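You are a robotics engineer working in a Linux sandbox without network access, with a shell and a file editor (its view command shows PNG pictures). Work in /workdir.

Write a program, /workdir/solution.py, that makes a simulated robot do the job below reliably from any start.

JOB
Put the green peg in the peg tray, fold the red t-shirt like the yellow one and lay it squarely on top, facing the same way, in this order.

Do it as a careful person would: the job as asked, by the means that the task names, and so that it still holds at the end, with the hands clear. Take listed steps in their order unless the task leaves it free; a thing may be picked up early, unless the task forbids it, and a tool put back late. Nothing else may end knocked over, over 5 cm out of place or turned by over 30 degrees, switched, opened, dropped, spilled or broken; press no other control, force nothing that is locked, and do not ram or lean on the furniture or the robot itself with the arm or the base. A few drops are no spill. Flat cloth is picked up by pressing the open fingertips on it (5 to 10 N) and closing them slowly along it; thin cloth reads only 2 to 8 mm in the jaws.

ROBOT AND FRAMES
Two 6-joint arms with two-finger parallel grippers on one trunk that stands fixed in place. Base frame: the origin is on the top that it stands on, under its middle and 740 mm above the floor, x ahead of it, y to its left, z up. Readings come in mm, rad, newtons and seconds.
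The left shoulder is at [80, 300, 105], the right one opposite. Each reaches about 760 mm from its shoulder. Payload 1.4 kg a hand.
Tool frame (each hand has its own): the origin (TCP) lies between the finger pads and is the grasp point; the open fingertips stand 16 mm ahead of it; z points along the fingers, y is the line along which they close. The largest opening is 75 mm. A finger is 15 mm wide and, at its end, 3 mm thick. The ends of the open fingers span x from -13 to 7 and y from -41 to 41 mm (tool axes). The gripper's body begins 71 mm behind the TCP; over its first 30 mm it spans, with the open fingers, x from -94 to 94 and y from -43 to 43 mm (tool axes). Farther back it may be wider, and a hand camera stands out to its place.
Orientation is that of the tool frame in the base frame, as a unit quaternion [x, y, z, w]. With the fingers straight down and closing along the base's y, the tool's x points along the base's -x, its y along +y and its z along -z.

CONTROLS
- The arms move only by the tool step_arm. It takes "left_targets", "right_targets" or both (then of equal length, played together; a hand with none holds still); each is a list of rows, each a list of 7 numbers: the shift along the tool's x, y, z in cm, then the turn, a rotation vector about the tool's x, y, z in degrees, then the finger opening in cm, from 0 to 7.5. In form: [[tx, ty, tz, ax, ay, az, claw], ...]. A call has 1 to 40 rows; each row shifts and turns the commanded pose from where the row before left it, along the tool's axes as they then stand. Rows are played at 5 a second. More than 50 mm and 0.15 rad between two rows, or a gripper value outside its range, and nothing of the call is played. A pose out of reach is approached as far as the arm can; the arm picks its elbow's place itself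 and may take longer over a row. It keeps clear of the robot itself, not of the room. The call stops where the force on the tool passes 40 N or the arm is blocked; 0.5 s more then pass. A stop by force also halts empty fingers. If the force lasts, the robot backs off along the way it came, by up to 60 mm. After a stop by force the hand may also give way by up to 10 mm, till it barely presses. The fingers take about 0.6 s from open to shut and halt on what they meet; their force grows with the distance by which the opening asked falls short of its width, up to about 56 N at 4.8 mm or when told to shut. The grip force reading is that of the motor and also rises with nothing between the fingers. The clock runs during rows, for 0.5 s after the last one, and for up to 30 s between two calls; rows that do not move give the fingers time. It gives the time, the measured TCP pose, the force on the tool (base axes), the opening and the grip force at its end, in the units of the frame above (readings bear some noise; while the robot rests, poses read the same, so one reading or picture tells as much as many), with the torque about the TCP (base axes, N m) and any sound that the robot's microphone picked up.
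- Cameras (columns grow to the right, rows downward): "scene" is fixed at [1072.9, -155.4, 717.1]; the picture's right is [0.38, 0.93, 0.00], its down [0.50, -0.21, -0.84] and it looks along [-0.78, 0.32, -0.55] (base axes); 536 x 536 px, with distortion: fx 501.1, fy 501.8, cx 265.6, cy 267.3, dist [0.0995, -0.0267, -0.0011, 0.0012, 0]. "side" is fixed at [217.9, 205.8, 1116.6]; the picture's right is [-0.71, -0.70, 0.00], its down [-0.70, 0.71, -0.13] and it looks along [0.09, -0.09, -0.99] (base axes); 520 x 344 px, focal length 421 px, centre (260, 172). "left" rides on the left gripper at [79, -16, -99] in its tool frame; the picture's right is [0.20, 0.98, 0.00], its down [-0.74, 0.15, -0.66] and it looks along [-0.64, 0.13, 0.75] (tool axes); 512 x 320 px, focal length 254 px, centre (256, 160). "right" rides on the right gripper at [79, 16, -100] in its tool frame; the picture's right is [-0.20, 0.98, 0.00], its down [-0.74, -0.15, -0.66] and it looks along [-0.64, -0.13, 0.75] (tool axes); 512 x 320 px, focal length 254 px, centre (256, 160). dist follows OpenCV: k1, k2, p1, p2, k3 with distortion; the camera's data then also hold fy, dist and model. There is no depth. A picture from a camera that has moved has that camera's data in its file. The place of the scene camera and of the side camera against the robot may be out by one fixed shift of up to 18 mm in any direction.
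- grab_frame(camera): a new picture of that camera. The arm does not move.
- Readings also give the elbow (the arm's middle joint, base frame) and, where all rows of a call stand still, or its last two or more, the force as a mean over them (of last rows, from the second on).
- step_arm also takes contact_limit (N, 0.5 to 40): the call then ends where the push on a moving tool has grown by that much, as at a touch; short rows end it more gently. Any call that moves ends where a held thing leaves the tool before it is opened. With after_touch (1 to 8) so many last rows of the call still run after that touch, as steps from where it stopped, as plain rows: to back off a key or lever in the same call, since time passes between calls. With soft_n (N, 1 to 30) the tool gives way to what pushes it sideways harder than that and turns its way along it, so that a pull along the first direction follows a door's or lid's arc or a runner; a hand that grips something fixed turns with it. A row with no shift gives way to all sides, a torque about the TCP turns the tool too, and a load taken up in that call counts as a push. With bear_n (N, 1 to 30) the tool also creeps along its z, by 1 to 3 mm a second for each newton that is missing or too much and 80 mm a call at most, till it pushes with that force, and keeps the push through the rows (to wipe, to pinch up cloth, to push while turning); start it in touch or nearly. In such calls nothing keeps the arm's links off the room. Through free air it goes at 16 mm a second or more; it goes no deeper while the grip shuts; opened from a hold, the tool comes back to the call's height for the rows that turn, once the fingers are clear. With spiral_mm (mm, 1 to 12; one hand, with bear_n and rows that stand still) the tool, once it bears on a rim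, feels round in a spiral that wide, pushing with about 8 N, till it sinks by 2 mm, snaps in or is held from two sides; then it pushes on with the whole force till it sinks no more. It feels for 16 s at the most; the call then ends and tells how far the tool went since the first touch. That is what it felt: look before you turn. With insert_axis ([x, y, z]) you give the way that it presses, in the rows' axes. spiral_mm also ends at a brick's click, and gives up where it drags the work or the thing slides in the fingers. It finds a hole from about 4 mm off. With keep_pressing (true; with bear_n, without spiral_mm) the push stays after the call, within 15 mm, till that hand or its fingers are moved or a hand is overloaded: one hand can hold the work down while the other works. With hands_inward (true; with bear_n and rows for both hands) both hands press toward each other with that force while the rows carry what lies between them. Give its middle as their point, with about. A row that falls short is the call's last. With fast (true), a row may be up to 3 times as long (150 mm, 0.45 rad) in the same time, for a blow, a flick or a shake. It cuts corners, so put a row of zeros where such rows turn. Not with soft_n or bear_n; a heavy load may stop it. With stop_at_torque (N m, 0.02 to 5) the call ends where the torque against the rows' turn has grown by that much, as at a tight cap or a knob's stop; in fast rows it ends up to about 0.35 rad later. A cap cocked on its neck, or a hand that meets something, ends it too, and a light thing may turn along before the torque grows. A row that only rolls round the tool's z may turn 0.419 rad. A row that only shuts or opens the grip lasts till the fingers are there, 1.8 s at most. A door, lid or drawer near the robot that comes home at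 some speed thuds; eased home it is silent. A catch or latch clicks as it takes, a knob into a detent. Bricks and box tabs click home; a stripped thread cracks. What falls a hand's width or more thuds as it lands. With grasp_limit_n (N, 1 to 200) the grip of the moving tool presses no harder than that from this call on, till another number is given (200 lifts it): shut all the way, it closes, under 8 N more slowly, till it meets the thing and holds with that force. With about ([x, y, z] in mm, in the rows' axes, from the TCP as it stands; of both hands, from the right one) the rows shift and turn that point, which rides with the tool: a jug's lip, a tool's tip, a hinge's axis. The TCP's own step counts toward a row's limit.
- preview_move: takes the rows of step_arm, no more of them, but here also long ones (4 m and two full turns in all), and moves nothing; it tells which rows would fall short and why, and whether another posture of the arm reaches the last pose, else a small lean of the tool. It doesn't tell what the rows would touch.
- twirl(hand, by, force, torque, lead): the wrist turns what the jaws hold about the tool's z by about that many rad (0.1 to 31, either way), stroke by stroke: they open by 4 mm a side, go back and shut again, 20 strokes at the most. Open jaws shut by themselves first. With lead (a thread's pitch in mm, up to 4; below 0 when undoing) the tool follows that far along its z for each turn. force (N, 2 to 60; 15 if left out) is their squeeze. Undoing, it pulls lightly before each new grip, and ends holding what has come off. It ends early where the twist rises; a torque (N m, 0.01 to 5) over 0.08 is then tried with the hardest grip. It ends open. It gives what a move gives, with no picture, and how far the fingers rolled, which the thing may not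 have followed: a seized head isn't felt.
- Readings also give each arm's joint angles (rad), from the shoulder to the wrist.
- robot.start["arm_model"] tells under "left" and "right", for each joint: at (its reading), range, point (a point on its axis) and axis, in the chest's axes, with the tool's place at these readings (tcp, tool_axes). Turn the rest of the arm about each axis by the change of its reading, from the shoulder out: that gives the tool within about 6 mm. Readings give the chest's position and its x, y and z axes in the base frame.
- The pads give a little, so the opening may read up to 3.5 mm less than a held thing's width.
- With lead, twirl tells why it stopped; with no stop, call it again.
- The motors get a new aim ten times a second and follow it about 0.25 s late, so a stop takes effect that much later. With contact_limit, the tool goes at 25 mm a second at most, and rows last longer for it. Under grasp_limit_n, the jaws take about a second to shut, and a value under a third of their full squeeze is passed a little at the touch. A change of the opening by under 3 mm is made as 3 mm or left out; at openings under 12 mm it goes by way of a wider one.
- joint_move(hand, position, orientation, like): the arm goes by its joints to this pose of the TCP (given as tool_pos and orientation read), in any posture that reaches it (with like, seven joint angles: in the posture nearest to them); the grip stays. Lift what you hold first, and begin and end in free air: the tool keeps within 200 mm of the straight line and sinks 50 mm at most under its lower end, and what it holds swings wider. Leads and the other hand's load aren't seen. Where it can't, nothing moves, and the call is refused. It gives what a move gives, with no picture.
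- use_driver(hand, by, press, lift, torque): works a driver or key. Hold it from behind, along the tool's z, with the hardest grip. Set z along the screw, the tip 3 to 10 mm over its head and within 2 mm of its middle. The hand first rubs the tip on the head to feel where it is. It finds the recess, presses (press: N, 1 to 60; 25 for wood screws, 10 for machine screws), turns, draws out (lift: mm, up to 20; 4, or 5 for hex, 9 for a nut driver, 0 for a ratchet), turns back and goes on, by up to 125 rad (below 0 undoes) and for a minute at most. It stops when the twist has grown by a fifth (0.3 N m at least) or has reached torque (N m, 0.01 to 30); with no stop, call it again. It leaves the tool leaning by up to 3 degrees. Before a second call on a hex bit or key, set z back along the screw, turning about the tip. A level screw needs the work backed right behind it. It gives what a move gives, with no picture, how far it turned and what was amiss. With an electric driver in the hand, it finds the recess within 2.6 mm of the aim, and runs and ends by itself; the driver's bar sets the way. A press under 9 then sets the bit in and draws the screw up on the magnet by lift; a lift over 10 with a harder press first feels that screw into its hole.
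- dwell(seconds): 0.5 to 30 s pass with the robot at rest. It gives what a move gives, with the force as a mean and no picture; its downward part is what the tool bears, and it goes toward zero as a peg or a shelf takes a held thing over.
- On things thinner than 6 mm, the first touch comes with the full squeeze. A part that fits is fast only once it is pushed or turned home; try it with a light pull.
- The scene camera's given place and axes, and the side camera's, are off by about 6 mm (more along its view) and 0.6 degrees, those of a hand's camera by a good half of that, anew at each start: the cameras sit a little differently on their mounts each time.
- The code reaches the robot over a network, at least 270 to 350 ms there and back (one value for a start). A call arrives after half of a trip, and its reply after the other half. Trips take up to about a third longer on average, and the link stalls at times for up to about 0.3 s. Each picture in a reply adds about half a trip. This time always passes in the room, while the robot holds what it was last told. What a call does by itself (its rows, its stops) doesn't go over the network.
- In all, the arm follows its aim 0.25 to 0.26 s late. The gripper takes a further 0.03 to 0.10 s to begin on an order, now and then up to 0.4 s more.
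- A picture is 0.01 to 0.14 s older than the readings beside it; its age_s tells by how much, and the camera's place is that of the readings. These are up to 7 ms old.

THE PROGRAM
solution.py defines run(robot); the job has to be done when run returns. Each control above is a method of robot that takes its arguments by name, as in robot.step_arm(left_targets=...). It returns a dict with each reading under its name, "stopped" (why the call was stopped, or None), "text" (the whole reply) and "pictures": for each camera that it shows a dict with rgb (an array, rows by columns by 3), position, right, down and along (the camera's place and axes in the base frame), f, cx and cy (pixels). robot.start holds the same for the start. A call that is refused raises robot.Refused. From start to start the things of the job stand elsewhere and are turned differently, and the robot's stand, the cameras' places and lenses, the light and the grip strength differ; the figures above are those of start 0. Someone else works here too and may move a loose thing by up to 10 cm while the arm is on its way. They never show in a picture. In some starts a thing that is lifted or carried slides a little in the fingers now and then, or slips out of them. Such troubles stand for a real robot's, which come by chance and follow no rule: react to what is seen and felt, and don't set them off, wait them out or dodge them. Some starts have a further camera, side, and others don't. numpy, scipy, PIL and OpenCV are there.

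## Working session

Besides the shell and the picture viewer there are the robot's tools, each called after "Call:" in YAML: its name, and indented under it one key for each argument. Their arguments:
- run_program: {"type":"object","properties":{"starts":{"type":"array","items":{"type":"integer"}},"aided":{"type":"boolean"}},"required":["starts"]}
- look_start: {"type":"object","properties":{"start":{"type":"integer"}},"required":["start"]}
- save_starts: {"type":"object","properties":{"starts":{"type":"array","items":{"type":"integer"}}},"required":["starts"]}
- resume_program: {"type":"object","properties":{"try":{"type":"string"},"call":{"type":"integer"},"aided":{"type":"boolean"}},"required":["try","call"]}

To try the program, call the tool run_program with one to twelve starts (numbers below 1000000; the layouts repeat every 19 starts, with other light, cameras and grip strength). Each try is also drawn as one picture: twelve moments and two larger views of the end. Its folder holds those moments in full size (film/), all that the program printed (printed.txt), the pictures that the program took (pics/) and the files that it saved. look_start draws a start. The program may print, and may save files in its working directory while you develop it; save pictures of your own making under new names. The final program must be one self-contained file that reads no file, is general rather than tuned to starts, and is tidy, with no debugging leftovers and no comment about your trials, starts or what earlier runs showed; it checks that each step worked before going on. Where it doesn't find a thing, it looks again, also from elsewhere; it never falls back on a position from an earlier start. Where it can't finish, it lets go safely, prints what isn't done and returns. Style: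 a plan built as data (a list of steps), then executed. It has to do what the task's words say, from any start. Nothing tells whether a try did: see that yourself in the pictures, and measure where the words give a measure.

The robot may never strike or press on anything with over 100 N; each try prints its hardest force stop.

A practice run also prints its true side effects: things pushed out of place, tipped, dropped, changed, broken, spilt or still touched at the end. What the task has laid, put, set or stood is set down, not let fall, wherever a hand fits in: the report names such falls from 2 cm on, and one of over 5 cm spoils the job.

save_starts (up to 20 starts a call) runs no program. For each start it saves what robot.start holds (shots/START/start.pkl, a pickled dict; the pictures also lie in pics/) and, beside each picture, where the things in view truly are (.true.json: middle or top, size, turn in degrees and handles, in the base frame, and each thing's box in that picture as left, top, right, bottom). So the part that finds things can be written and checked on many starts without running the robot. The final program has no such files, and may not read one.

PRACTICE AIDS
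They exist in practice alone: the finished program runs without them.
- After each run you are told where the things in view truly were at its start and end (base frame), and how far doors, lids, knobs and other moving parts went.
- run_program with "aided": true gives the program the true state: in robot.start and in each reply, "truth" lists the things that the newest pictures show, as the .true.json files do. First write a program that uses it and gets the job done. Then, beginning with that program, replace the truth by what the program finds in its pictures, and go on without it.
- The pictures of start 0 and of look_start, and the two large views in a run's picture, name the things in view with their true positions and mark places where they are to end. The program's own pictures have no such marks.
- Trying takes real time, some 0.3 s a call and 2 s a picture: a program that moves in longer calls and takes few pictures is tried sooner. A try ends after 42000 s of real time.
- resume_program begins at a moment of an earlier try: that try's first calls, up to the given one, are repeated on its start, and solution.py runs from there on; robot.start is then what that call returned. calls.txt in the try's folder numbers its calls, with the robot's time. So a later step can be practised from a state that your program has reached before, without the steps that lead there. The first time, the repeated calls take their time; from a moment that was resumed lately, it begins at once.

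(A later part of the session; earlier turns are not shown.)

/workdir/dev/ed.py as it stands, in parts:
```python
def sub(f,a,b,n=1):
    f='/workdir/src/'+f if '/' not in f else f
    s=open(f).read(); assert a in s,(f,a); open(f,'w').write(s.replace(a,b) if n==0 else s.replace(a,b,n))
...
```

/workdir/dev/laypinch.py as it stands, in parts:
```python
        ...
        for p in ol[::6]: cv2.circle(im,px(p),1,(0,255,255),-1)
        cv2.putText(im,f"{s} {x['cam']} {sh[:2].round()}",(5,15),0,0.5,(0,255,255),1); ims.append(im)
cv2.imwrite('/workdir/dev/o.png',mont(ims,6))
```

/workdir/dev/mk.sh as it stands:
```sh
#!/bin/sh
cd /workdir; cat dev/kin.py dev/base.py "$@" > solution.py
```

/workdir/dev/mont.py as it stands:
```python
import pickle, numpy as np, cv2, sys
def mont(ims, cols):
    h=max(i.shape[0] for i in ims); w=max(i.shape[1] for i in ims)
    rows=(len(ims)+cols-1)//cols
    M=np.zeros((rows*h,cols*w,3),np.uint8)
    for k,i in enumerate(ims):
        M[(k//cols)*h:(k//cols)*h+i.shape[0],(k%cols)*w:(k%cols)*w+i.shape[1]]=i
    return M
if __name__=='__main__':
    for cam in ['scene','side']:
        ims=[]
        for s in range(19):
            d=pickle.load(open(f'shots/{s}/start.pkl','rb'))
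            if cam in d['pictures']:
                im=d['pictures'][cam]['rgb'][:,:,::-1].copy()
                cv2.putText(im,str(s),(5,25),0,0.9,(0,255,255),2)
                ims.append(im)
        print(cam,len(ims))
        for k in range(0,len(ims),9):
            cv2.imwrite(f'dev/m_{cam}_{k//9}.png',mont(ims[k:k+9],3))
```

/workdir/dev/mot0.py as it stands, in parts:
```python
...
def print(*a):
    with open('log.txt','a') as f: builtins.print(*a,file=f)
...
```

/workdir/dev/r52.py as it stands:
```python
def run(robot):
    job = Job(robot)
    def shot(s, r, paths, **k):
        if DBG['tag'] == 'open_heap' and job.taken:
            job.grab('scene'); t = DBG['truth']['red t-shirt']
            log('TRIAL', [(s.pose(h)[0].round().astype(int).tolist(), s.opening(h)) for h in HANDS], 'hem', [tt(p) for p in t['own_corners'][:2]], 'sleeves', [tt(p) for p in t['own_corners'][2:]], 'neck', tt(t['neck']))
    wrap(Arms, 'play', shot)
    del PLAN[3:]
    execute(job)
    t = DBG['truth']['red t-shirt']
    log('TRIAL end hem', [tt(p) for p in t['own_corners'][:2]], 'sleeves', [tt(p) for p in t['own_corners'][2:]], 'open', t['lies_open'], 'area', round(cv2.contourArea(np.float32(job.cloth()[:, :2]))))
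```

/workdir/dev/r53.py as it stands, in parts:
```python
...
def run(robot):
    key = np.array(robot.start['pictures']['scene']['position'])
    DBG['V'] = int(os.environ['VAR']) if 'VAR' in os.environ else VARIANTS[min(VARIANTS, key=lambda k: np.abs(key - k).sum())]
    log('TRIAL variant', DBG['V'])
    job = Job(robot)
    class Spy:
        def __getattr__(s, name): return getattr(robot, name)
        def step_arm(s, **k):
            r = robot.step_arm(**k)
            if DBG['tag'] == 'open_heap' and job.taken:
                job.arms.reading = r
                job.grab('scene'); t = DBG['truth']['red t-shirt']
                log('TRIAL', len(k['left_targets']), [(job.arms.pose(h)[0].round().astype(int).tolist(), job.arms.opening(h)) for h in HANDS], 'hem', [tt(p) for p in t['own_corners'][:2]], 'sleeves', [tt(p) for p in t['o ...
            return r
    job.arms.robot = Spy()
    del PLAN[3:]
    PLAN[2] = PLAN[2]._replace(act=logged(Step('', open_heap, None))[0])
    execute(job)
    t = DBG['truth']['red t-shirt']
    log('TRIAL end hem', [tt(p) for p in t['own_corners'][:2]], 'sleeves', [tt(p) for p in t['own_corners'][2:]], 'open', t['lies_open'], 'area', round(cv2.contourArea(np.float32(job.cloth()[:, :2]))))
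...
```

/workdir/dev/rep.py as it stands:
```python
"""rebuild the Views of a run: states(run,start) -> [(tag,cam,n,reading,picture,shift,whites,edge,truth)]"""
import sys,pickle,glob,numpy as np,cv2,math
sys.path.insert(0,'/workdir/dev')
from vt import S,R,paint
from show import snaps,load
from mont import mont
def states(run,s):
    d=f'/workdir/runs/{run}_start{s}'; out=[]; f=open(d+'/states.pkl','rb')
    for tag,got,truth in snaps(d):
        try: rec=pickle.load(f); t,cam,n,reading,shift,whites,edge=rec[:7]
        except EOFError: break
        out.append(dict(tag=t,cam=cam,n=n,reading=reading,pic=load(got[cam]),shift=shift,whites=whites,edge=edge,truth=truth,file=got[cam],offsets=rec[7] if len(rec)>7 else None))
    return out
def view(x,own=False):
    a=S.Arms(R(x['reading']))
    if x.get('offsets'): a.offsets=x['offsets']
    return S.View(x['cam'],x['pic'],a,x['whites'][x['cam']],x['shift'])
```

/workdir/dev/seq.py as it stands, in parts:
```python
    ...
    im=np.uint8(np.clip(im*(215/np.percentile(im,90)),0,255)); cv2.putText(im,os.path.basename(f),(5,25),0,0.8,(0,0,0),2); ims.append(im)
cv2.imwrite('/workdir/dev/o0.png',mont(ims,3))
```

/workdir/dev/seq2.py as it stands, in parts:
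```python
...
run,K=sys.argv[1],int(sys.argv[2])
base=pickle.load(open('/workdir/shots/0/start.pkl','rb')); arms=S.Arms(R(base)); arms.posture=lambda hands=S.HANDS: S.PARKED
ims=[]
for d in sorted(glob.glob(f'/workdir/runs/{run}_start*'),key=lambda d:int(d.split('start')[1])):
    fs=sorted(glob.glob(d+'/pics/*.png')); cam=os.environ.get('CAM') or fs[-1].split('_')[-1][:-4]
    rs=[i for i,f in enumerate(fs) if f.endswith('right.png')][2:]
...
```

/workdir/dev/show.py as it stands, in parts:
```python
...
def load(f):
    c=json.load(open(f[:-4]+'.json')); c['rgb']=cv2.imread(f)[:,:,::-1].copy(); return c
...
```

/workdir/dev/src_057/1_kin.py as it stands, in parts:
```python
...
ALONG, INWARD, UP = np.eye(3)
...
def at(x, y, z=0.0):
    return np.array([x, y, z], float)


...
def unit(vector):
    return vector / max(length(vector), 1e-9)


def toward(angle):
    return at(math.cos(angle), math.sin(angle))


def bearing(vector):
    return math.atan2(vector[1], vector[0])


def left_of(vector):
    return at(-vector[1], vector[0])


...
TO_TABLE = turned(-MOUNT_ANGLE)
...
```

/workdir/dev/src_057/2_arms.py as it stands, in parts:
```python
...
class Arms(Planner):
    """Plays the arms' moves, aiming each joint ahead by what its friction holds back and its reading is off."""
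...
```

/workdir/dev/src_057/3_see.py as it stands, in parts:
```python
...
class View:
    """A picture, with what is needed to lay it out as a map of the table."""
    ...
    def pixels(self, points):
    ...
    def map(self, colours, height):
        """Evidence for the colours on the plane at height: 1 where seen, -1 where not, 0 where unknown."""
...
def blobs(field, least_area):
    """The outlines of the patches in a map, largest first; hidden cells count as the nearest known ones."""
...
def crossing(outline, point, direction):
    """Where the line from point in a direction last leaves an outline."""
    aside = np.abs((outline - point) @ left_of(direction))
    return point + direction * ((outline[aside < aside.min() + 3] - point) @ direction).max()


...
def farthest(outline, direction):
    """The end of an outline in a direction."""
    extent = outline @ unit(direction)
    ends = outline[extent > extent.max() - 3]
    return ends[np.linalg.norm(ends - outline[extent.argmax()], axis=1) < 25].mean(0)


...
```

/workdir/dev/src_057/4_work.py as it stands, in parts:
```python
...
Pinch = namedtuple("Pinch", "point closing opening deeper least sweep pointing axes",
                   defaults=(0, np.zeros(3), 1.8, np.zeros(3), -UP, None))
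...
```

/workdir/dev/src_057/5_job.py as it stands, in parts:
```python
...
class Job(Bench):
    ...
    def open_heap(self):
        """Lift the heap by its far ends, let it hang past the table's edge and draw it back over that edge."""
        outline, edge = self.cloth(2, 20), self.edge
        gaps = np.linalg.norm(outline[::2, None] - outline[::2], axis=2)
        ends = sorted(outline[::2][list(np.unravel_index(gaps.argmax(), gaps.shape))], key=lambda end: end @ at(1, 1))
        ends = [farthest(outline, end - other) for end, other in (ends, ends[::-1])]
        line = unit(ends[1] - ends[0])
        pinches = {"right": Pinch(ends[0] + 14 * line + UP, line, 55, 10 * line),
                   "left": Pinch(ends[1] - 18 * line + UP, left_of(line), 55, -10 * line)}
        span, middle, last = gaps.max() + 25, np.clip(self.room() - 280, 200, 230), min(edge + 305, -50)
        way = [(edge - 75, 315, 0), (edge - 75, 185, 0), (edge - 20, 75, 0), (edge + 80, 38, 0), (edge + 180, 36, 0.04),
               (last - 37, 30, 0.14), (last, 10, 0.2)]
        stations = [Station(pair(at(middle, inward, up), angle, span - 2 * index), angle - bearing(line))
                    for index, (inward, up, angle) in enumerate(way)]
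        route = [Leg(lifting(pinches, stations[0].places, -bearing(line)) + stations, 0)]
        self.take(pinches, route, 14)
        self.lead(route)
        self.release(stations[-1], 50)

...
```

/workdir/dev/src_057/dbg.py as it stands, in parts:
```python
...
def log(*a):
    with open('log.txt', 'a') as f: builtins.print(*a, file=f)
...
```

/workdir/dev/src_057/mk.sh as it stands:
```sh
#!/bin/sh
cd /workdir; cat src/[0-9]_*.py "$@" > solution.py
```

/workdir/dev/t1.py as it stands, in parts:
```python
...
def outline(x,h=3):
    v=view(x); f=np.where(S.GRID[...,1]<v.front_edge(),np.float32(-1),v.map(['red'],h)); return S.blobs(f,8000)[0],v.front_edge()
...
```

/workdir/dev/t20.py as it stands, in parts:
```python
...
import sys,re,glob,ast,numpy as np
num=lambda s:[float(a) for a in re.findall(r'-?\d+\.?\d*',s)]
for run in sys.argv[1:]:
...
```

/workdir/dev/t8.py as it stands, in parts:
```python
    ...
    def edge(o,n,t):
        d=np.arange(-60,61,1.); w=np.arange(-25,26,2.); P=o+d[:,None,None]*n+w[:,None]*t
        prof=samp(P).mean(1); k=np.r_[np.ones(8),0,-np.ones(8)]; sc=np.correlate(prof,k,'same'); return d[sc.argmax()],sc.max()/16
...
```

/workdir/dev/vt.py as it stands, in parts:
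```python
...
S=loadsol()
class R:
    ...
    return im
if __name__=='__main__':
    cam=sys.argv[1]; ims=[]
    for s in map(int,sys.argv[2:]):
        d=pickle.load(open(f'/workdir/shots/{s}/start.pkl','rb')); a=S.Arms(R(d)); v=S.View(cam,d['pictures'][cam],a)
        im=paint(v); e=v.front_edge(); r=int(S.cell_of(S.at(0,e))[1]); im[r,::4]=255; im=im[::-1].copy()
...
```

```bash
cd /workdir; python3 - <<'E'
import sys,pickle; sys.path.insert(0,'/workdir/dev')
from rep import *
rows=[]
for s in (18,1918,2070,37,1937,1975,2013):
    d=f'/workdir/runs/060_start{s}'
    fs=sorted(glob.glob(d+'/pics/*_scene.png'))
    r=sorted(glob.glob(d+'/pics/*_right.png'))[-1]
    fs=[f for f in fs if f>r][:3]
    row=[]
    for f in fs:
        p=load(f); 
        ax=S.TO_TABLE@np.column_stack([p[n] for n in ('right','down','along')]); pos=S.TO_TABLE@p['position']
        c=(S.at(230,-400,110)-pos)@ax; u=p['cx']+p['f']*c[0]/c[2]; v=p['cy']+p['f']*c[1]/c[2]; h=p['f']*300/c[2]
        M=np.float32([[140/h,0,140-u*140/h],[0,140/h,140-v*140/h]])
        im=cv2.warpAffine(p['rgb'][:,:,::-1].copy(),M,(280,280),flags=cv2.INTER_CUBIC); cv2.putText(im,str(s),(5,20),0,0.7,(255,255,255),2); row.append(im)
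    while len(row)<3: row.append(row[0]*0)
    rows.append(np.vstack(row))
cv2.imwrite('/workdir/dev/o0.png',np.hstack(rows))
E
for s in 18 2013; do grep "real" runs/060_start$s/log.txt | tail -1; done
```

```text
[78.4s real 1828] open_heap rows 25  
[82.1s real 1778] open_heap rows 25  
```

View /workdir/dev/o0.png

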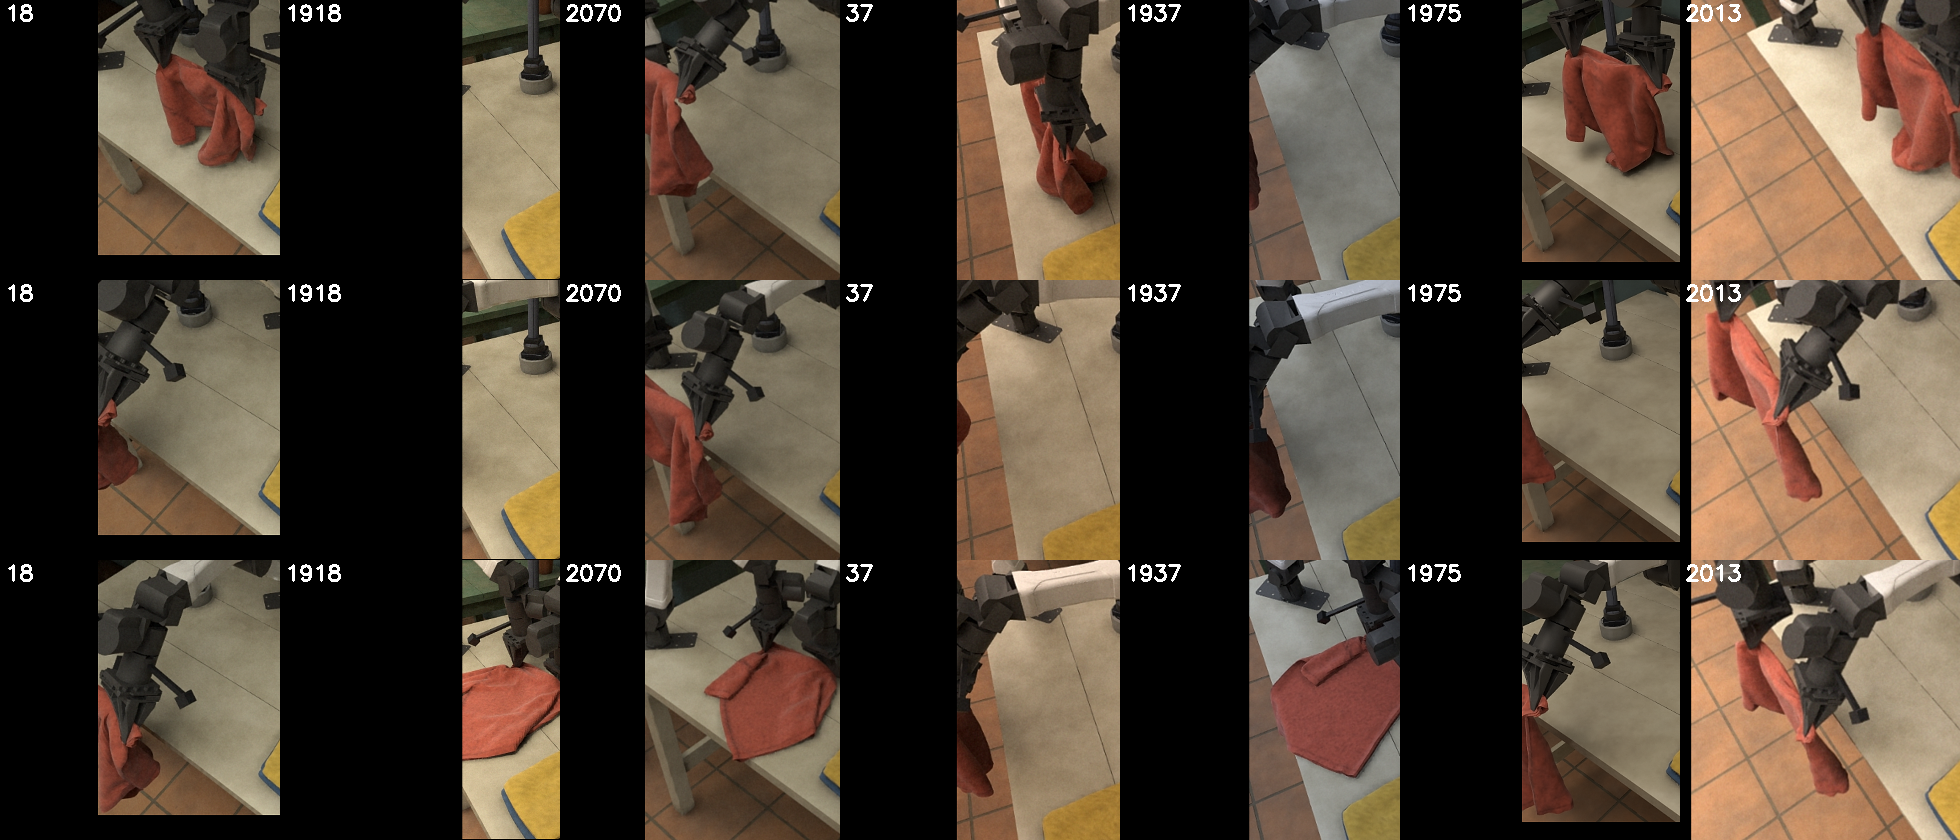

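```bash
cd /workdir; cat dev/rep.py; for s in 588 18 1918 2070 37 1937 1956 1975 1994 2013 2032 2051; do echo -n "$s "; sed -n '/== open_heap/,$p' runs/060_start$s/log.txt | grep -A12 "   pinch {" | grep "pinch {\|pinched\|left at" | cut -c1-200 | sed 's/array//g; s/jerr.*tilt/tilt/' | tr '\n' '|' | sed 's/  */ /g'; echo; done
```

```text
"""rebuild the Views of a run: states(run,start) -> [(tag,cam,n,reading,picture,shift,whites,edge,truth)]"""
import sys,pickle,glob,numpy as np,cv2,math
sys.path.insert(0,'/workdir/dev')
from vt import S,R,paint
from show import snaps,load
from mont import mont
def states(run,s):
    d=f'/workdir/runs/{run}_start{s}'; out=[]; f=open(d+'/states.pkl','rb')
    for tag,got,truth in snaps(d):
        try: rec=pickle.load(f); t,cam,n,reading,shift,whites,edge=rec[:7]
        except EOFError: break
        out.append(dict(tag=t,cam=cam,n=n,reading=reading,pic=load(got[cam]),shift=shift,whites=whites,edge=edge,truth=truth,file=got[cam],offsets=rec[7] if len(rec)>7 else None))
    return out
def view(x,own=False):
    a=S.Arms(R(x['reading']))
    if x.get('offsets'): a.offsets=x['offsets']
    return S.View(x['cam'],x['pic'],a,x['whites'][x['cam']],x['shift'])
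588  pinch {'right': (([ 243.1, -172.6, 1. ]), -176), 'left': (([ 466.4, -158.2, 1. ]), -86)} misses {'left': ([-7.8, -5.9, 0. ]), 'right': ([ 2. , -7.8, 0. ])}| left at [ 456.1 -165.8 31. ] err [-2.6 -1.6 0. ] tilt 3 open 54.1 F [-1.3 1.5 1. ]| left at [ 461. -164.1 24.4] err [2.3 0.1 3.4] tilt 1 open 54.1 F [0.4 0.6 2.6]| left at [ 458. -158.8 2. ] err [ 6.4 -2.1 18.8] tilt 2 open 6.3 F [ 0.2 -1.6 13.1]| pinched [5.6, 6.3] deeper [0, 0]|
18  pinch {'right': (([ 243.4, -174.9, 1. ]), -174), 'left': (([ 469.7, -149.7, 1. ]), -84)} misses {'left': ([-13.6, -5.9, 0. ]), 'right': ([ 2. , -7.8, 0. ])}| left at [ 458.5 -155.6 33.1] err [ 2.5 -0.1 2.1] tilt 0 open 54.0 F [0.3 0.4 1.6]| left at [ 455.2 -156.7 21.6] err [-0.9 -1.1 0.6] tilt 2 open 54.0 F [-0.1 -0.6 2.7]| left at [ 458.5 -165.7 0.2] err [ 9.7 -17.4 16.6] tilt 3 open 5.8 F [-0.8 -0.1 9.8]| pinched [4.3, 5.8] deeper [0, 0]|
1918  pinch {'right': (([ 238.9, -178.4, 1. ]), -175), 'left': (([ 460.6, -160.6, 1. ]), -85)} misses {'left': ([3.9, 4. , 0. ]), 'right': ([ 2., -2., 0.])}| left at [ 462.5 -159. 33.1] err [-1.9 -2.3 2.1] tilt 1 open 54.4 F [-0.1 -0.8 2.4]| left at [ 467.7 -155.2 22.9] err [3.3 1.4 1.9] tilt 1 open 54.4 F [-0.6 -0.6 2.1]| left at [ 456.8 -156.7 -1. ] err [ 0.1 -7.5 15.9] tilt 2 open 6.1 F [ 0.9 0.1 12.8]| pinched [8.8, 6.1] deeper [0, 0]|
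2070  pinch {'right': (([ 245.3, -169.9, 1. ]), -175), 'left': (([ 462.4, -150.5, 1. ]), -85)} misses {'left': ([-7.7, -9.9, 0. ]), 'right': ([ 4. , -5.9, 0. ])}| left at [ 451.9 -165.3 32. ] err [-2.9 -4.9 1. ] tilt 5 open 53.8 F [-6.2 2.7 -1. ]| left at [ 457.6 -158.6 20.4] err [ 2.9 1.9 -0.6] tilt 3 open 53.8 F [-0.3 0. 2.9]| left at [ 456.5 -164.8 0.9] err [ 8.1 -11.4 17.2] tilt 4 open 7.8 F [-2.1 -0.8 11.3]| pinched [5.9, 7.8] deeper [0, 0]|
37  pinch {'right': (([ 247. , -176.4, 1. ]), -173), 'left': (([ 466.7, -149.2, 1. ]), -83)} misses {'left': ([-13.6, -1.9, 0. ]), 'right': ([ 2. , -3.9, 0. ])}| left at [ 450.7 -155.3 33.8] err [-2.3 -4.3 2.8] tilt 3 open 53.9 F [1.4 0.6 1.7]| left at [ 455.5 -151.2 24.6] err [ 2.5 -0.1 3.6] tilt 2 open 53.9 F [0.7 1.1 2.9]| left at [ 453.5 -161.7 1.6] err [ 7.3 -17.7 17.5] tilt 4 open 4.6 F [ 0.5 -1.4 10.3]| pinched [6.4, 4.6] deeper [0, 0]|
1937  pinch {'right': (([ 249.3, -173.8, 1. ]), -174), 'left': (([ 467.7, -149.5, 1. ]), -84)} misses {'left': ([-17.5, -1.8, 0. ]), 'right': ([ 0. , -5.8, 0. ])}| left at [ 448.2 -155. 29.8] err [-2.1 -3.7 -1.2] tilt 4 open 53.9 F [ 5.9 -1.8 1.3]| left at [ 453.7 -151.6 21.4] err [ 3.5 -0.3 0.4] tilt 2 open 53.9 F [0.4 0.4 1.4]| left at [ 453.8 -161.1 1.7] err [ 10. -16.7 17.4] tilt 4 open 6.1 F [-2.9 -0.9 11.7]| pinched [6.1, 6.1] deeper [0, 0]|
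1956  pinch {'right': (([ 245.1, -170.7, 1. ]), -173), 'left': (([ 463.2, -143.5, 1. ]), -83)} misses {'left': ([-5.8, -5.9, 0. ]), 'right': ([ 0. , -9.8, 0. ])}| left at [ 453.6 -152.8 32.7] err [-3.8 -3.3 1.7] tilt 2 open 54.0 F [1.4 0.2 2.6]| left at [ 460.3 -148.6 21.7] err [2.8 0.8 0.7] tilt 0 open 54.0 F [0.1 0.4 2.2]| left at [ 458.7 -160.2 0.7] err [ 8.7 -17.9 17. ] tilt 3 open 6.5 F [ 2.3 -1.1 11.8]| pinched [6.8, 6.5] deeper [0, 0]|
1975  pinch {'right': (([ 245.2, -171.3, 1. ]), -171), 'left': (([ 457.1, -138. , 1. ]), -81)} misses {'left': ([ 0., -4., 0.]), 'right': ([ 4. , -7.8, 0. ])}| left at [ 454.7 -144.6 30.2] err [-2.4 -2.6 -0.8] tilt 2 open 53.9 F [ 0.7 -0.6 2.4]| left at [ 459.9 -141.6 22. ] err [2.8 0.4 1. ] tilt 0 open 53.9 F [ 0.7 -0.4 2.3]| left at [ 459.8 -150.6 1.2] err [ 10.1 -15.5 17.1] tilt 3 open 4.5 F [-0.8 -1.4 11.3]| pinched [4.2, 4.5] deeper [0, 0]|
1994  pinch {'right': (([ 243.3, -175.3, 1. ]), -173), 'left': (([ 465.7, -148.3, 1. ]), -83)} misses {'left': ([-9.7, -3.9, 0. ]), 'right': ([-2. , -1.9, 0. ])}| left at [ 460.9 -154.3 32.6] err [ 4.9 -2.1 1.6] tilt 1 open 54.1 F [0.5 1.1 3.1]| left at [ 453.5 -154.8 20.5] err [-2.5 -2.6 -0.5] tilt 1 open 54.1 F [0.8 0.2 2.4]| left at [ 456.5 -163.6 1.1] err [ 7.9 -18.7 17.4] tilt 2 open 6.7 F [ 1.4 0.7 11.4]| pinched [8.5, 6.7] deeper [0, 0]|
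2013  pinch {'right': (([ 247.6, -168.9, 1. ]), -171), 'left': (([ 459.3, -136.6, 1. ]), -81)} misses {'left': ([ 0., -4., 0.]), 'right': ([ 2., -0., 0.])}| left at [ 455.6 -143.8 31.2] err [-3.7 -3.2 0.2] tilt 2 open 53.9 F [-0.2 1.1 1.7]| left at [ 462.6 -138.5 20.4] err [ 3.2 2.1 -0.6] tilt 1 open 53.9 F [-0.2 -0.7 2.6]| left at [ 461. -149.3 1.1] err [ 9. -15.6 16.9] tilt 3 open 4.5 F [-0.3 -2. 13. ]| pinched [5.2, 4.5] deeper [0, 0]|
2032  pinch {'right': (([ 241. , -175.8, 1. ]), -173), 'left': (([ 466.4, -150. , 1. ]), -83)} misses {'left': ([-11.7, 0.1, 0. ]), 'right': ([ 4. , -3.9, 0. ])}| left at [ 458.8 -151.4 29.9] err [ 4.1 -1.5 -1.1] tilt 0 open 54.1 F [ 6.1 -1.4 0.4]| left at [ 453.3 -152.6 22.4] err [-1.3 -2.7 1.4] tilt 2 open 54.1 F [-0.2 -0.2 1.6]| left at [ 456.3 -158.2 1.5] err [ 8.9 -15.5 17.6] tilt 2 open 6.4 F [ 1.4 -2.3 10.2]| pinched [5.2, 6.4] deeper [0, 0]|
2051  pinch {'right': (([ 241.3, -175.5, 1. ]), -173), 'left': (([ 466.3, -148.7, 1. ]), -83)} misses {'left': ([-7.8, -1.9, 0. ]), 'right': ([ 4. , -7.8, 0. ])}| left at [ 461.6 -152.3 33.5] err [ 3.1 -1.7 2.5] tilt 1 open 53.5 F [ 1. -0.2 2.5]| left at [ 456. -153.2 22.5] err [-2.6 -2.6 1.5] tilt 1 open 53.5 F [0.7 1.2 1.6]| left at [ 459.2 -161.8 1.7] err [ 8.2 -18.5 18. ] tilt 3 open 5.9 F [ 1.8 -0.6 10.9]| pinched [5.3, 5.9] deeper [0, 0]|
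```

```bash
cd /workdir; cat > dev/lpinch.py <<'E'
import sys,pickle,re; sys.path.insert(0,'/workdir/dev')
from rep import *
ims=[]
for s in (588,18,1918,2070,37,1937,1956,1975,1994,2013,2032,2051):
    st=states('060',s); i=[k for k,x in enumerate(st) if x['tag']=='open_heap' and x['cam']=='left'][0]
    ov=[x for x in st[:i] if x['cam']=='side'][-1]
    line=[l for l in open(f'/workdir/runs/060_start{s}/log.txt') if l.startswith('   pinch {')][0]
    n=[float(x) for x in re.findall(r'-?\d+\.?\d*',line)]
    p=np.array(n[4:7]); c=S.toward(math.radians(n[7])); m=np.array(n[8:11])
    col=[]
    for x,off in ((ov,0*m),(st[i],m)):
        v=view(x); K=1.6
        Y,X=np.meshgrid(np.arange(-90,-250,-1/K),np.arange(340,540,1/K),indexing='ij')
        im=cv2.remap(v.picture['rgb'][:,:,::-1].copy(),v.pixels(np.dstack([X,Y,X*0+10])+off),None,cv2.INTER_CUBIC)
        im=np.uint8(np.clip(im*(215/np.percentile(im,90)),0,255))
        for side in (-1,1):
            a,b=(p+side*27*c+t*S.left_of(c) for t in (-10,10))
            cv2.line(im,(int((a[0]-340)*K),int((-90-a[1])*K)),(int((b[0]-340)*K),int((-90-b[1])*K)),(255,0,0),2)
        cv2.putText(im,f"{s} {x['cam']}",(5,20),0,0.6,(0,0,0),2); col.append(im)
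    ims.append(np.vstack(col))
cv2.imwrite('/workdir/dev/o0.png',mont(ims,6))
E
python3 dev/lpinch.py
```

```text
(no output)
```

View /workdir/dev/o0.png

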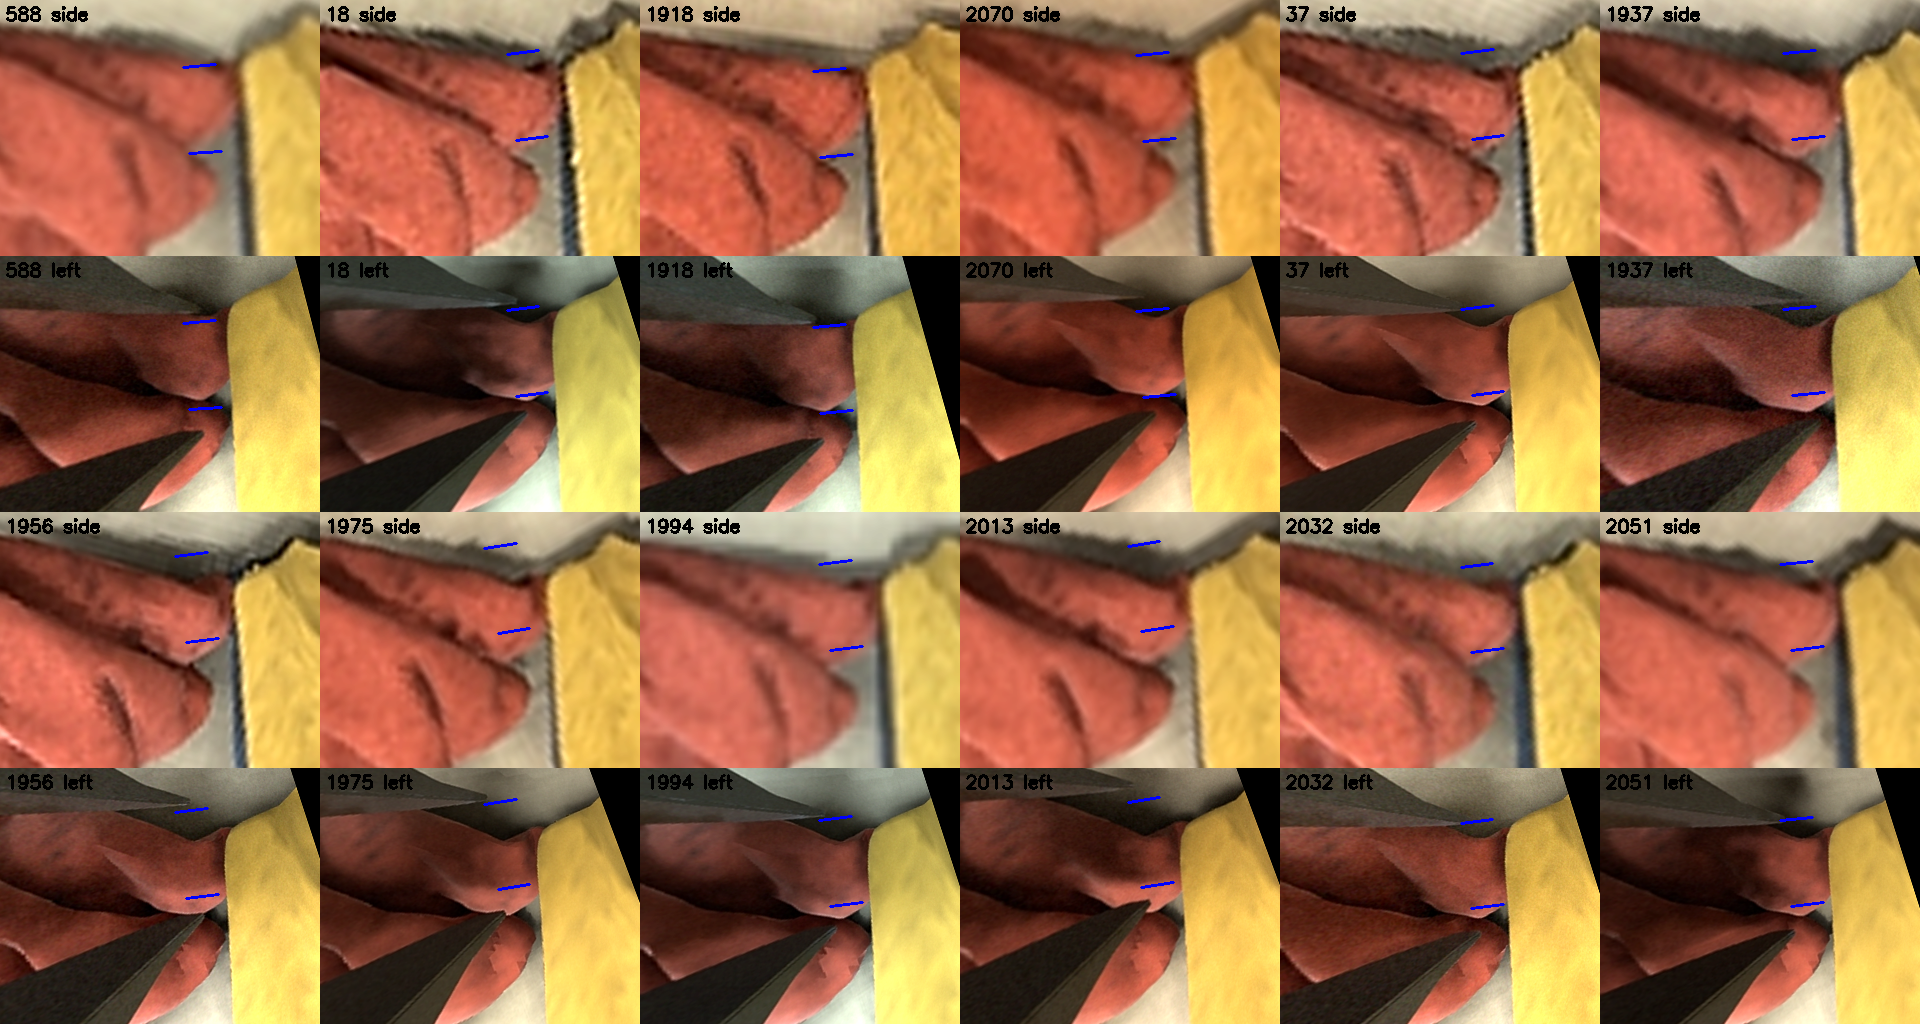

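```bash
cd /workdir; cat dev/vt.py | head -30; cat > dev/lp2.py <<'E'
"""left heap pinch on saved starts"""
import sys,pickle,re,os; sys.path.insert(0,'/workdir/dev')
from rep import *
def heap(s,cam='side'):
    st=pickle.load(open(f'/workdir/shots/{s}/start.pkl','rb')); arms=S.Arms(R(st))
    arms.posture=lambda hands=S.HANDS: S.PARKED
    return st,arms
def pinch(outline):
    gaps = np.linalg.norm(outline[::2, None] - outline[::2], axis=2)
    ends = sorted(outline[::2][list(np.unravel_index(gaps.argmax(), gaps.shape))], key=lambda end: end @ S.at(1, 1))
    ends = [S.farthest(outline, end - other) for end, other in (ends, ends[::-1])]
    line = S.unit(ends[1] - ends[0])
    return ends,line,gaps.max()
if __name__=='__main__':
  ims=[]
  base=pickle.load(open('/workdir/shots/0/start.pkl','rb')); arms=S.Arms(R(base)); arms.posture=lambda hands=S.HANDS: S.PARKED
  for d in sorted(glob.glob('/workdir/runs/057_start*'))+sorted(glob.glob('/workdir/runs/060_start*')):
    fs=sorted(glob.glob(d+'/pics/*.png')); cam=fs[-1].split('_')[-1][:-4]
    r=[i for i,f in enumerate(fs) if f.endswith('right.png')][2]
    f=[f for f in fs[:r] if f.endswith(cam+'.png')][-1]
    v=S.View(cam,load(f),arms)
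    field=np.minimum(v.map(['red'],2),v.map(['red'],20)); o=S.blobs(field,8000)[0]
    ends,line,g=pinch(o); B=S.left_of(line); p=ends[1]-18*line
    far=(S.crossing(o,p,B)-p)@B; far2=[round((S.crossing(o,p-k*line,B)-p)@B) for k in (10,20,40)]
    s=int(d.split('start')[1]); print(s,s%19,cam,'gap',round(g),'far',round(far),far2,'near',round((S.crossing(o,p,-B)-p)@B), 'angle',round(math.degrees(S.bearing(line))))
    K=1.6; Y,X=np.meshgrid(np.arange(70,-90,-1/K),np.arange(-130,70,1/K),indexing='ij')
    im=cv2.remap(v.picture['rgb'][:,:,::-1].copy(),v.pixels(p+X[...,None]*line+Y[...,None]*B+10*S.UP),None,cv2.INTER_CUBIC)
    im=np.uint8(np.clip(im*(215/np.percentile(im,90)),0,255))
    for side in (-27,27): cv2.line(im,(int(120*K),int((70-side)*K)),(int(140*K),int((70-side)*K)),(255,0,0),2)
    for q in o[::4]: cv2.circle(im,(int(((q-p)@line+130)*K),int((70-(q-p)@B)*K)),1,(0,255,0),-1)
    cv2.putText(im,f"{s} L{s%19} {cam}",(5,20),0,0.6,(0,0,0),2); ims.append(im)
  cv2.imwrite('/workdir/dev/o0.png',mont(ims,6))
E
python3 dev/lp2.py
```

```text
"""check detection on saved starts"""
import sys,pickle,glob,json,importlib.util,numpy as np,cv2,math,time
sys.path.insert(0,'/workdir/dev')
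from col import truth,STARTS
from mont import mont
def loadsol():
    spec=importlib.util.spec_from_file_location('sol','/workdir/solution.py'); S=importlib.util.module_from_spec(spec); spec.loader.exec_module(S); return S
S=loadsol()
class R:
    def __init__(s,d): s.start=d
COL={'red':(0,0,255),'brown':(0,80,140),'yellow':(0,255,255),'green':(0,255,0),'blue':(255,0,0)}
def paint(v,z=10):
    px=v.pixels(S.GRID+z*S.UP); im=cv2.remap(v.picture['rgb'][:,:,::-1].copy(),px,None,cv2.INTER_LINEAR)
    known=v.sample(z)[1]; im[known==0]//=3
    for c in COL:
        m=np.uint8(v.map([c],z)>0); cs=cv2.findContours(m,cv2.RETR_LIST,cv2.CHAIN_APPROX_NONE)[0]; cv2.drawContours(im,[k for k in cs if len(k)>6],-1,COL[c],1)
    return im
if __name__=='__main__':
    cam=sys.argv[1]; ims=[]
    for s in map(int,sys.argv[2:]):
        d=pickle.load(open(f'/workdir/shots/{s}/start.pkl','rb')); a=S.Arms(R(d)); v=S.View(cam,d['pictures'][cam],a)
        im=paint(v); e=v.front_edge(); r=int(S.cell_of(S.at(0,e))[1]); im[r,::4]=255; im=im[::-1].copy()
        cv2.putText(im,f'{s} {e:.0f}',(5,20),0,0.7,(0,255,255),2); ims.append(im[30:,50:650])
    cv2.imwrite('/workdir/dev/o.png',mont(ims,3))
587 17 side gap 262 far 17 [21, 23, 28] near -29 angle 54
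588 18 side gap 258 far 29 [32, 36, 41] near -61 angle 4
589 0 side gap 257 far 20 [25, 28, 33] near -27 angle 47
590 1 side gap 264 far 18 [22, 25, 30] near -30 angle 14
591 2 side gap 265 far 12 [16, 17, 25] near -29 angle 6
592 3 side gap 263 far 19 [24, 27, 30] near -28 angle 46
593 4 side gap 261 far 15 [19, 22, 27] near -27 angle 25
594 5 side gap 256 far 17 [21, 26, 30] near -30 angle 39
595 6 side gap 262 far 16 [20, 23, 28] near -29 angle 19
596 7 side gap 266 far 15 [19, 23, 28] near -29 angle 23
597 8 side gap 259 far 18 [24, 27, 32] near -29 angle 19
598 9 side gap 259 far 21 [26, 28, 33] near -27 angle 38
18 18 side gap 262 far 18 [24, 27, 33] near -63 angle 6
1918 18 side gap 256 far 28 [32, 36, 40] near -61 angle 5
1937 18 side gap 252 far 17 [21, 26, 32] near -67 angle 5
1956 18 side gap 255 far 13 [14, 18, 26] near -66 angle 6
1975 18 side gap 250 far 29 [34, 37, 40] near -60 angle 2
1994 18 side gap 259 far 17 [20, 23, 30] near -67 angle 7
2013 18 side gap 249 far 4 [9, 14, 21] near -78 angle 9
2032 18 side gap 259 far 16 [21, 23, 30] near -61 angle 6
2051 18 side gap 259 far 18 [22, 24, 30] near -56 angle 6
2070 18 side gap 254 far 30 [34, 37, 41] near -61 angle 4
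37 18 side gap 257 far 18 [23, 26, 32] near -68 angle 6
588 18 side gap 258 far 30 [34, 37, 41] near -61 angle 4
```

View /workdir/dev/o0.png

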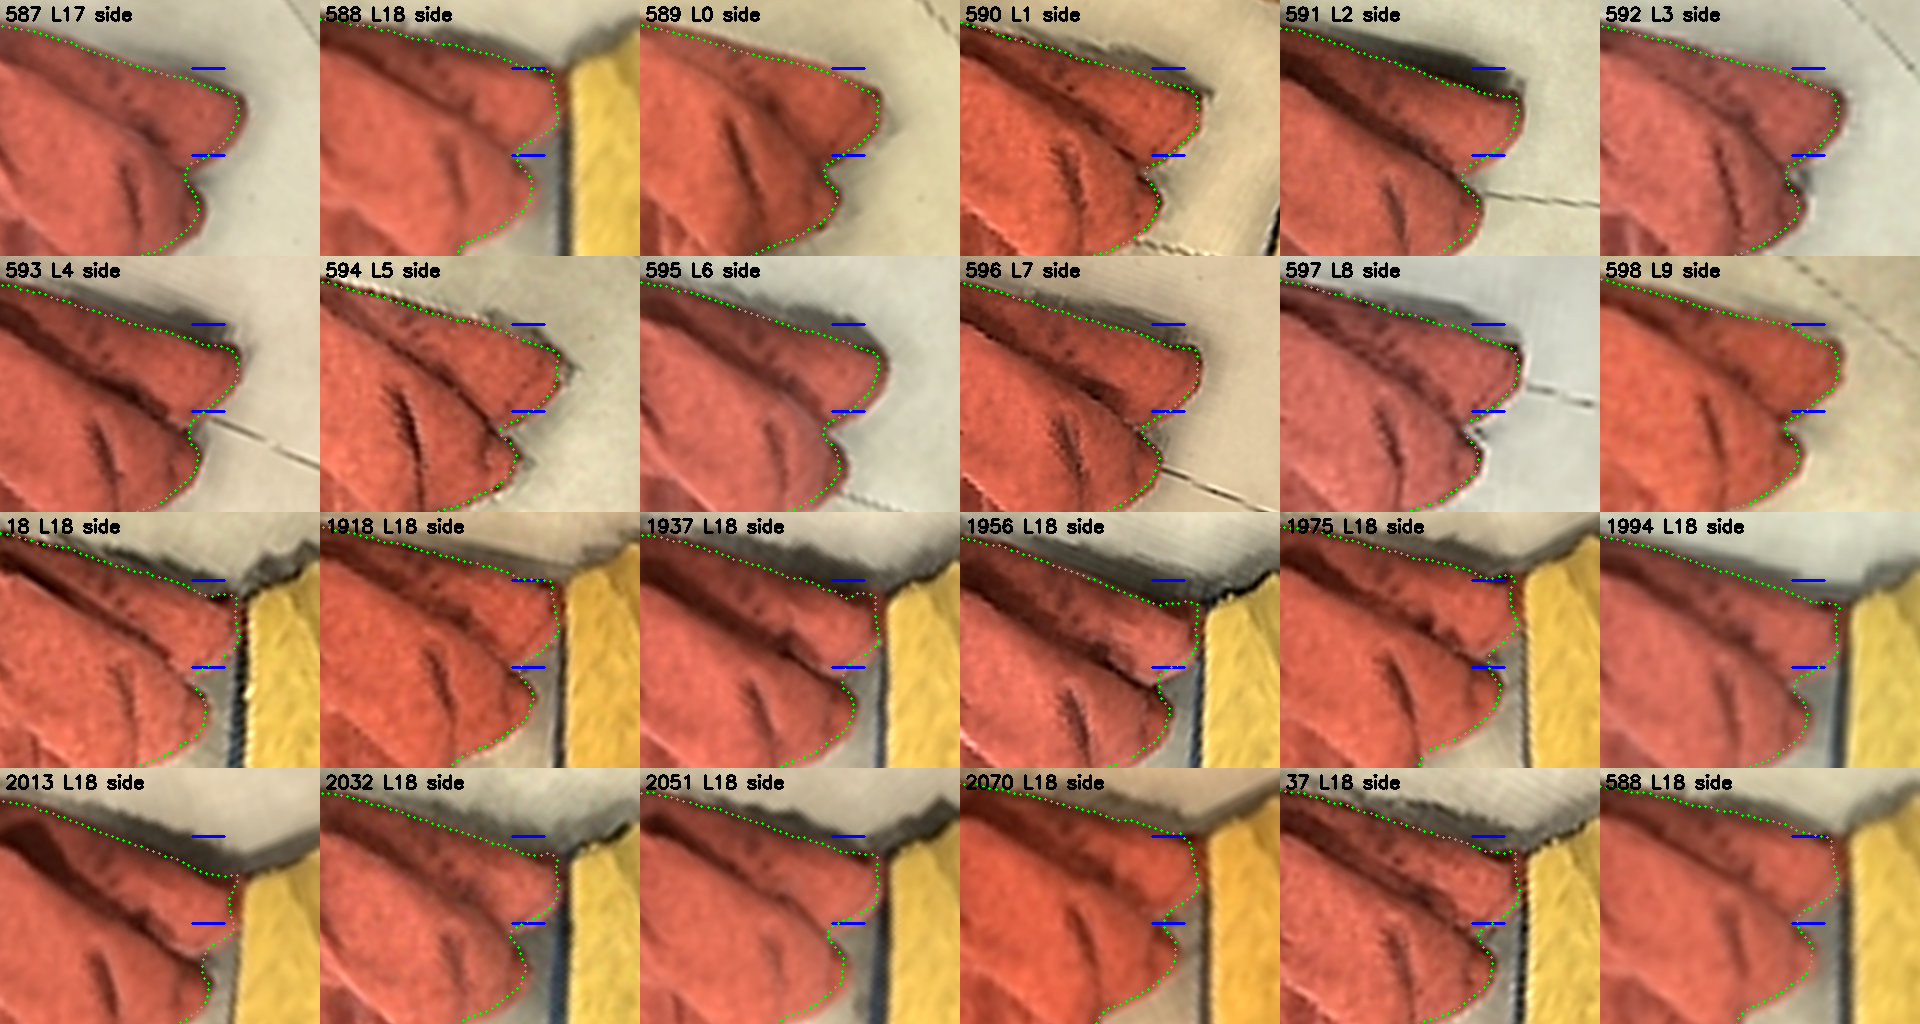

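```bash
cd /workdir; python3 - <<'E'
import sys; sys.path.insert(0,'dev')
from ed import sub
sub('src/5_job.py','''        line = unit(ends[1] - ends[0])
        pinches = {"right": Pinch(ends[0] + 14 * line + UP, line, 55, 10 * line),
                   "left": Pinch(ends[1] - 18 * line + UP, left_of(line), 55, -10 * line)}
''','''        line = unit(ends[1] - ends[0])
        flank = crossing(outline, ends[1] - 18 * line, left_of(line))
        pinches = {"right": Pinch(ends[0] + 14 * line + UP, line, 55, 10 * line),
                   "left": Pinch(flank - 10 * left_of(line) + UP, left_of(line), 55, -10 * line)}
''')
sub('src/5_job.py','''        """Lift the heap by its far ends, let it hang past the table's edge and draw it back over that edge."""
''','''        """Lift the heap by its far ends, let it hang past the table's edge and draw it back over that edge.

        The left hand keeps to the flank of its end, so that it takes no second fold with it.
        """
''')
E
diff src/5_job.py dev/src_057/5_job.py; src/mk.sh src/dbg.py dev/r21.py; python3 dev/fake2.py $(seq 0 18) | grep "WARN\|SETB\|SHORT\|Not done\|Error\|Done" | sort | uniq -c; src/mk.sh src/dbg.py dev/r52.py
```

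```text
239,242c239
<         """Lift the heap by its far ends, let it hang past the table's edge and draw it back over that edge.
< 
<         The left hand keeps to the flank of its end, so that it takes no second fold with it.
<         """
---
>         """Lift the heap by its far ends, let it hang past the table's edge and draw it back over that edge."""
248d244
<         flank = crossing(outline, ends[1] - 18 * line, left_of(line))
250c246
<                    "left": Pinch(flank - 10 * left_of(line) + UP, left_of(line), 55, -10 * line)}
---
>                    "left": Pinch(ends[1] - 18 * line + UP, left_of(line), 55, -10 * line)}
     19 Done.
      1 WARN open_heap OWN left [276.2 -22.8 116.6]
      1 WARN open_heap OWN left [368.3  11.7  -4.9]
      1 WARN open_heap OWN right [  22.3 -287.8  122.3]
```

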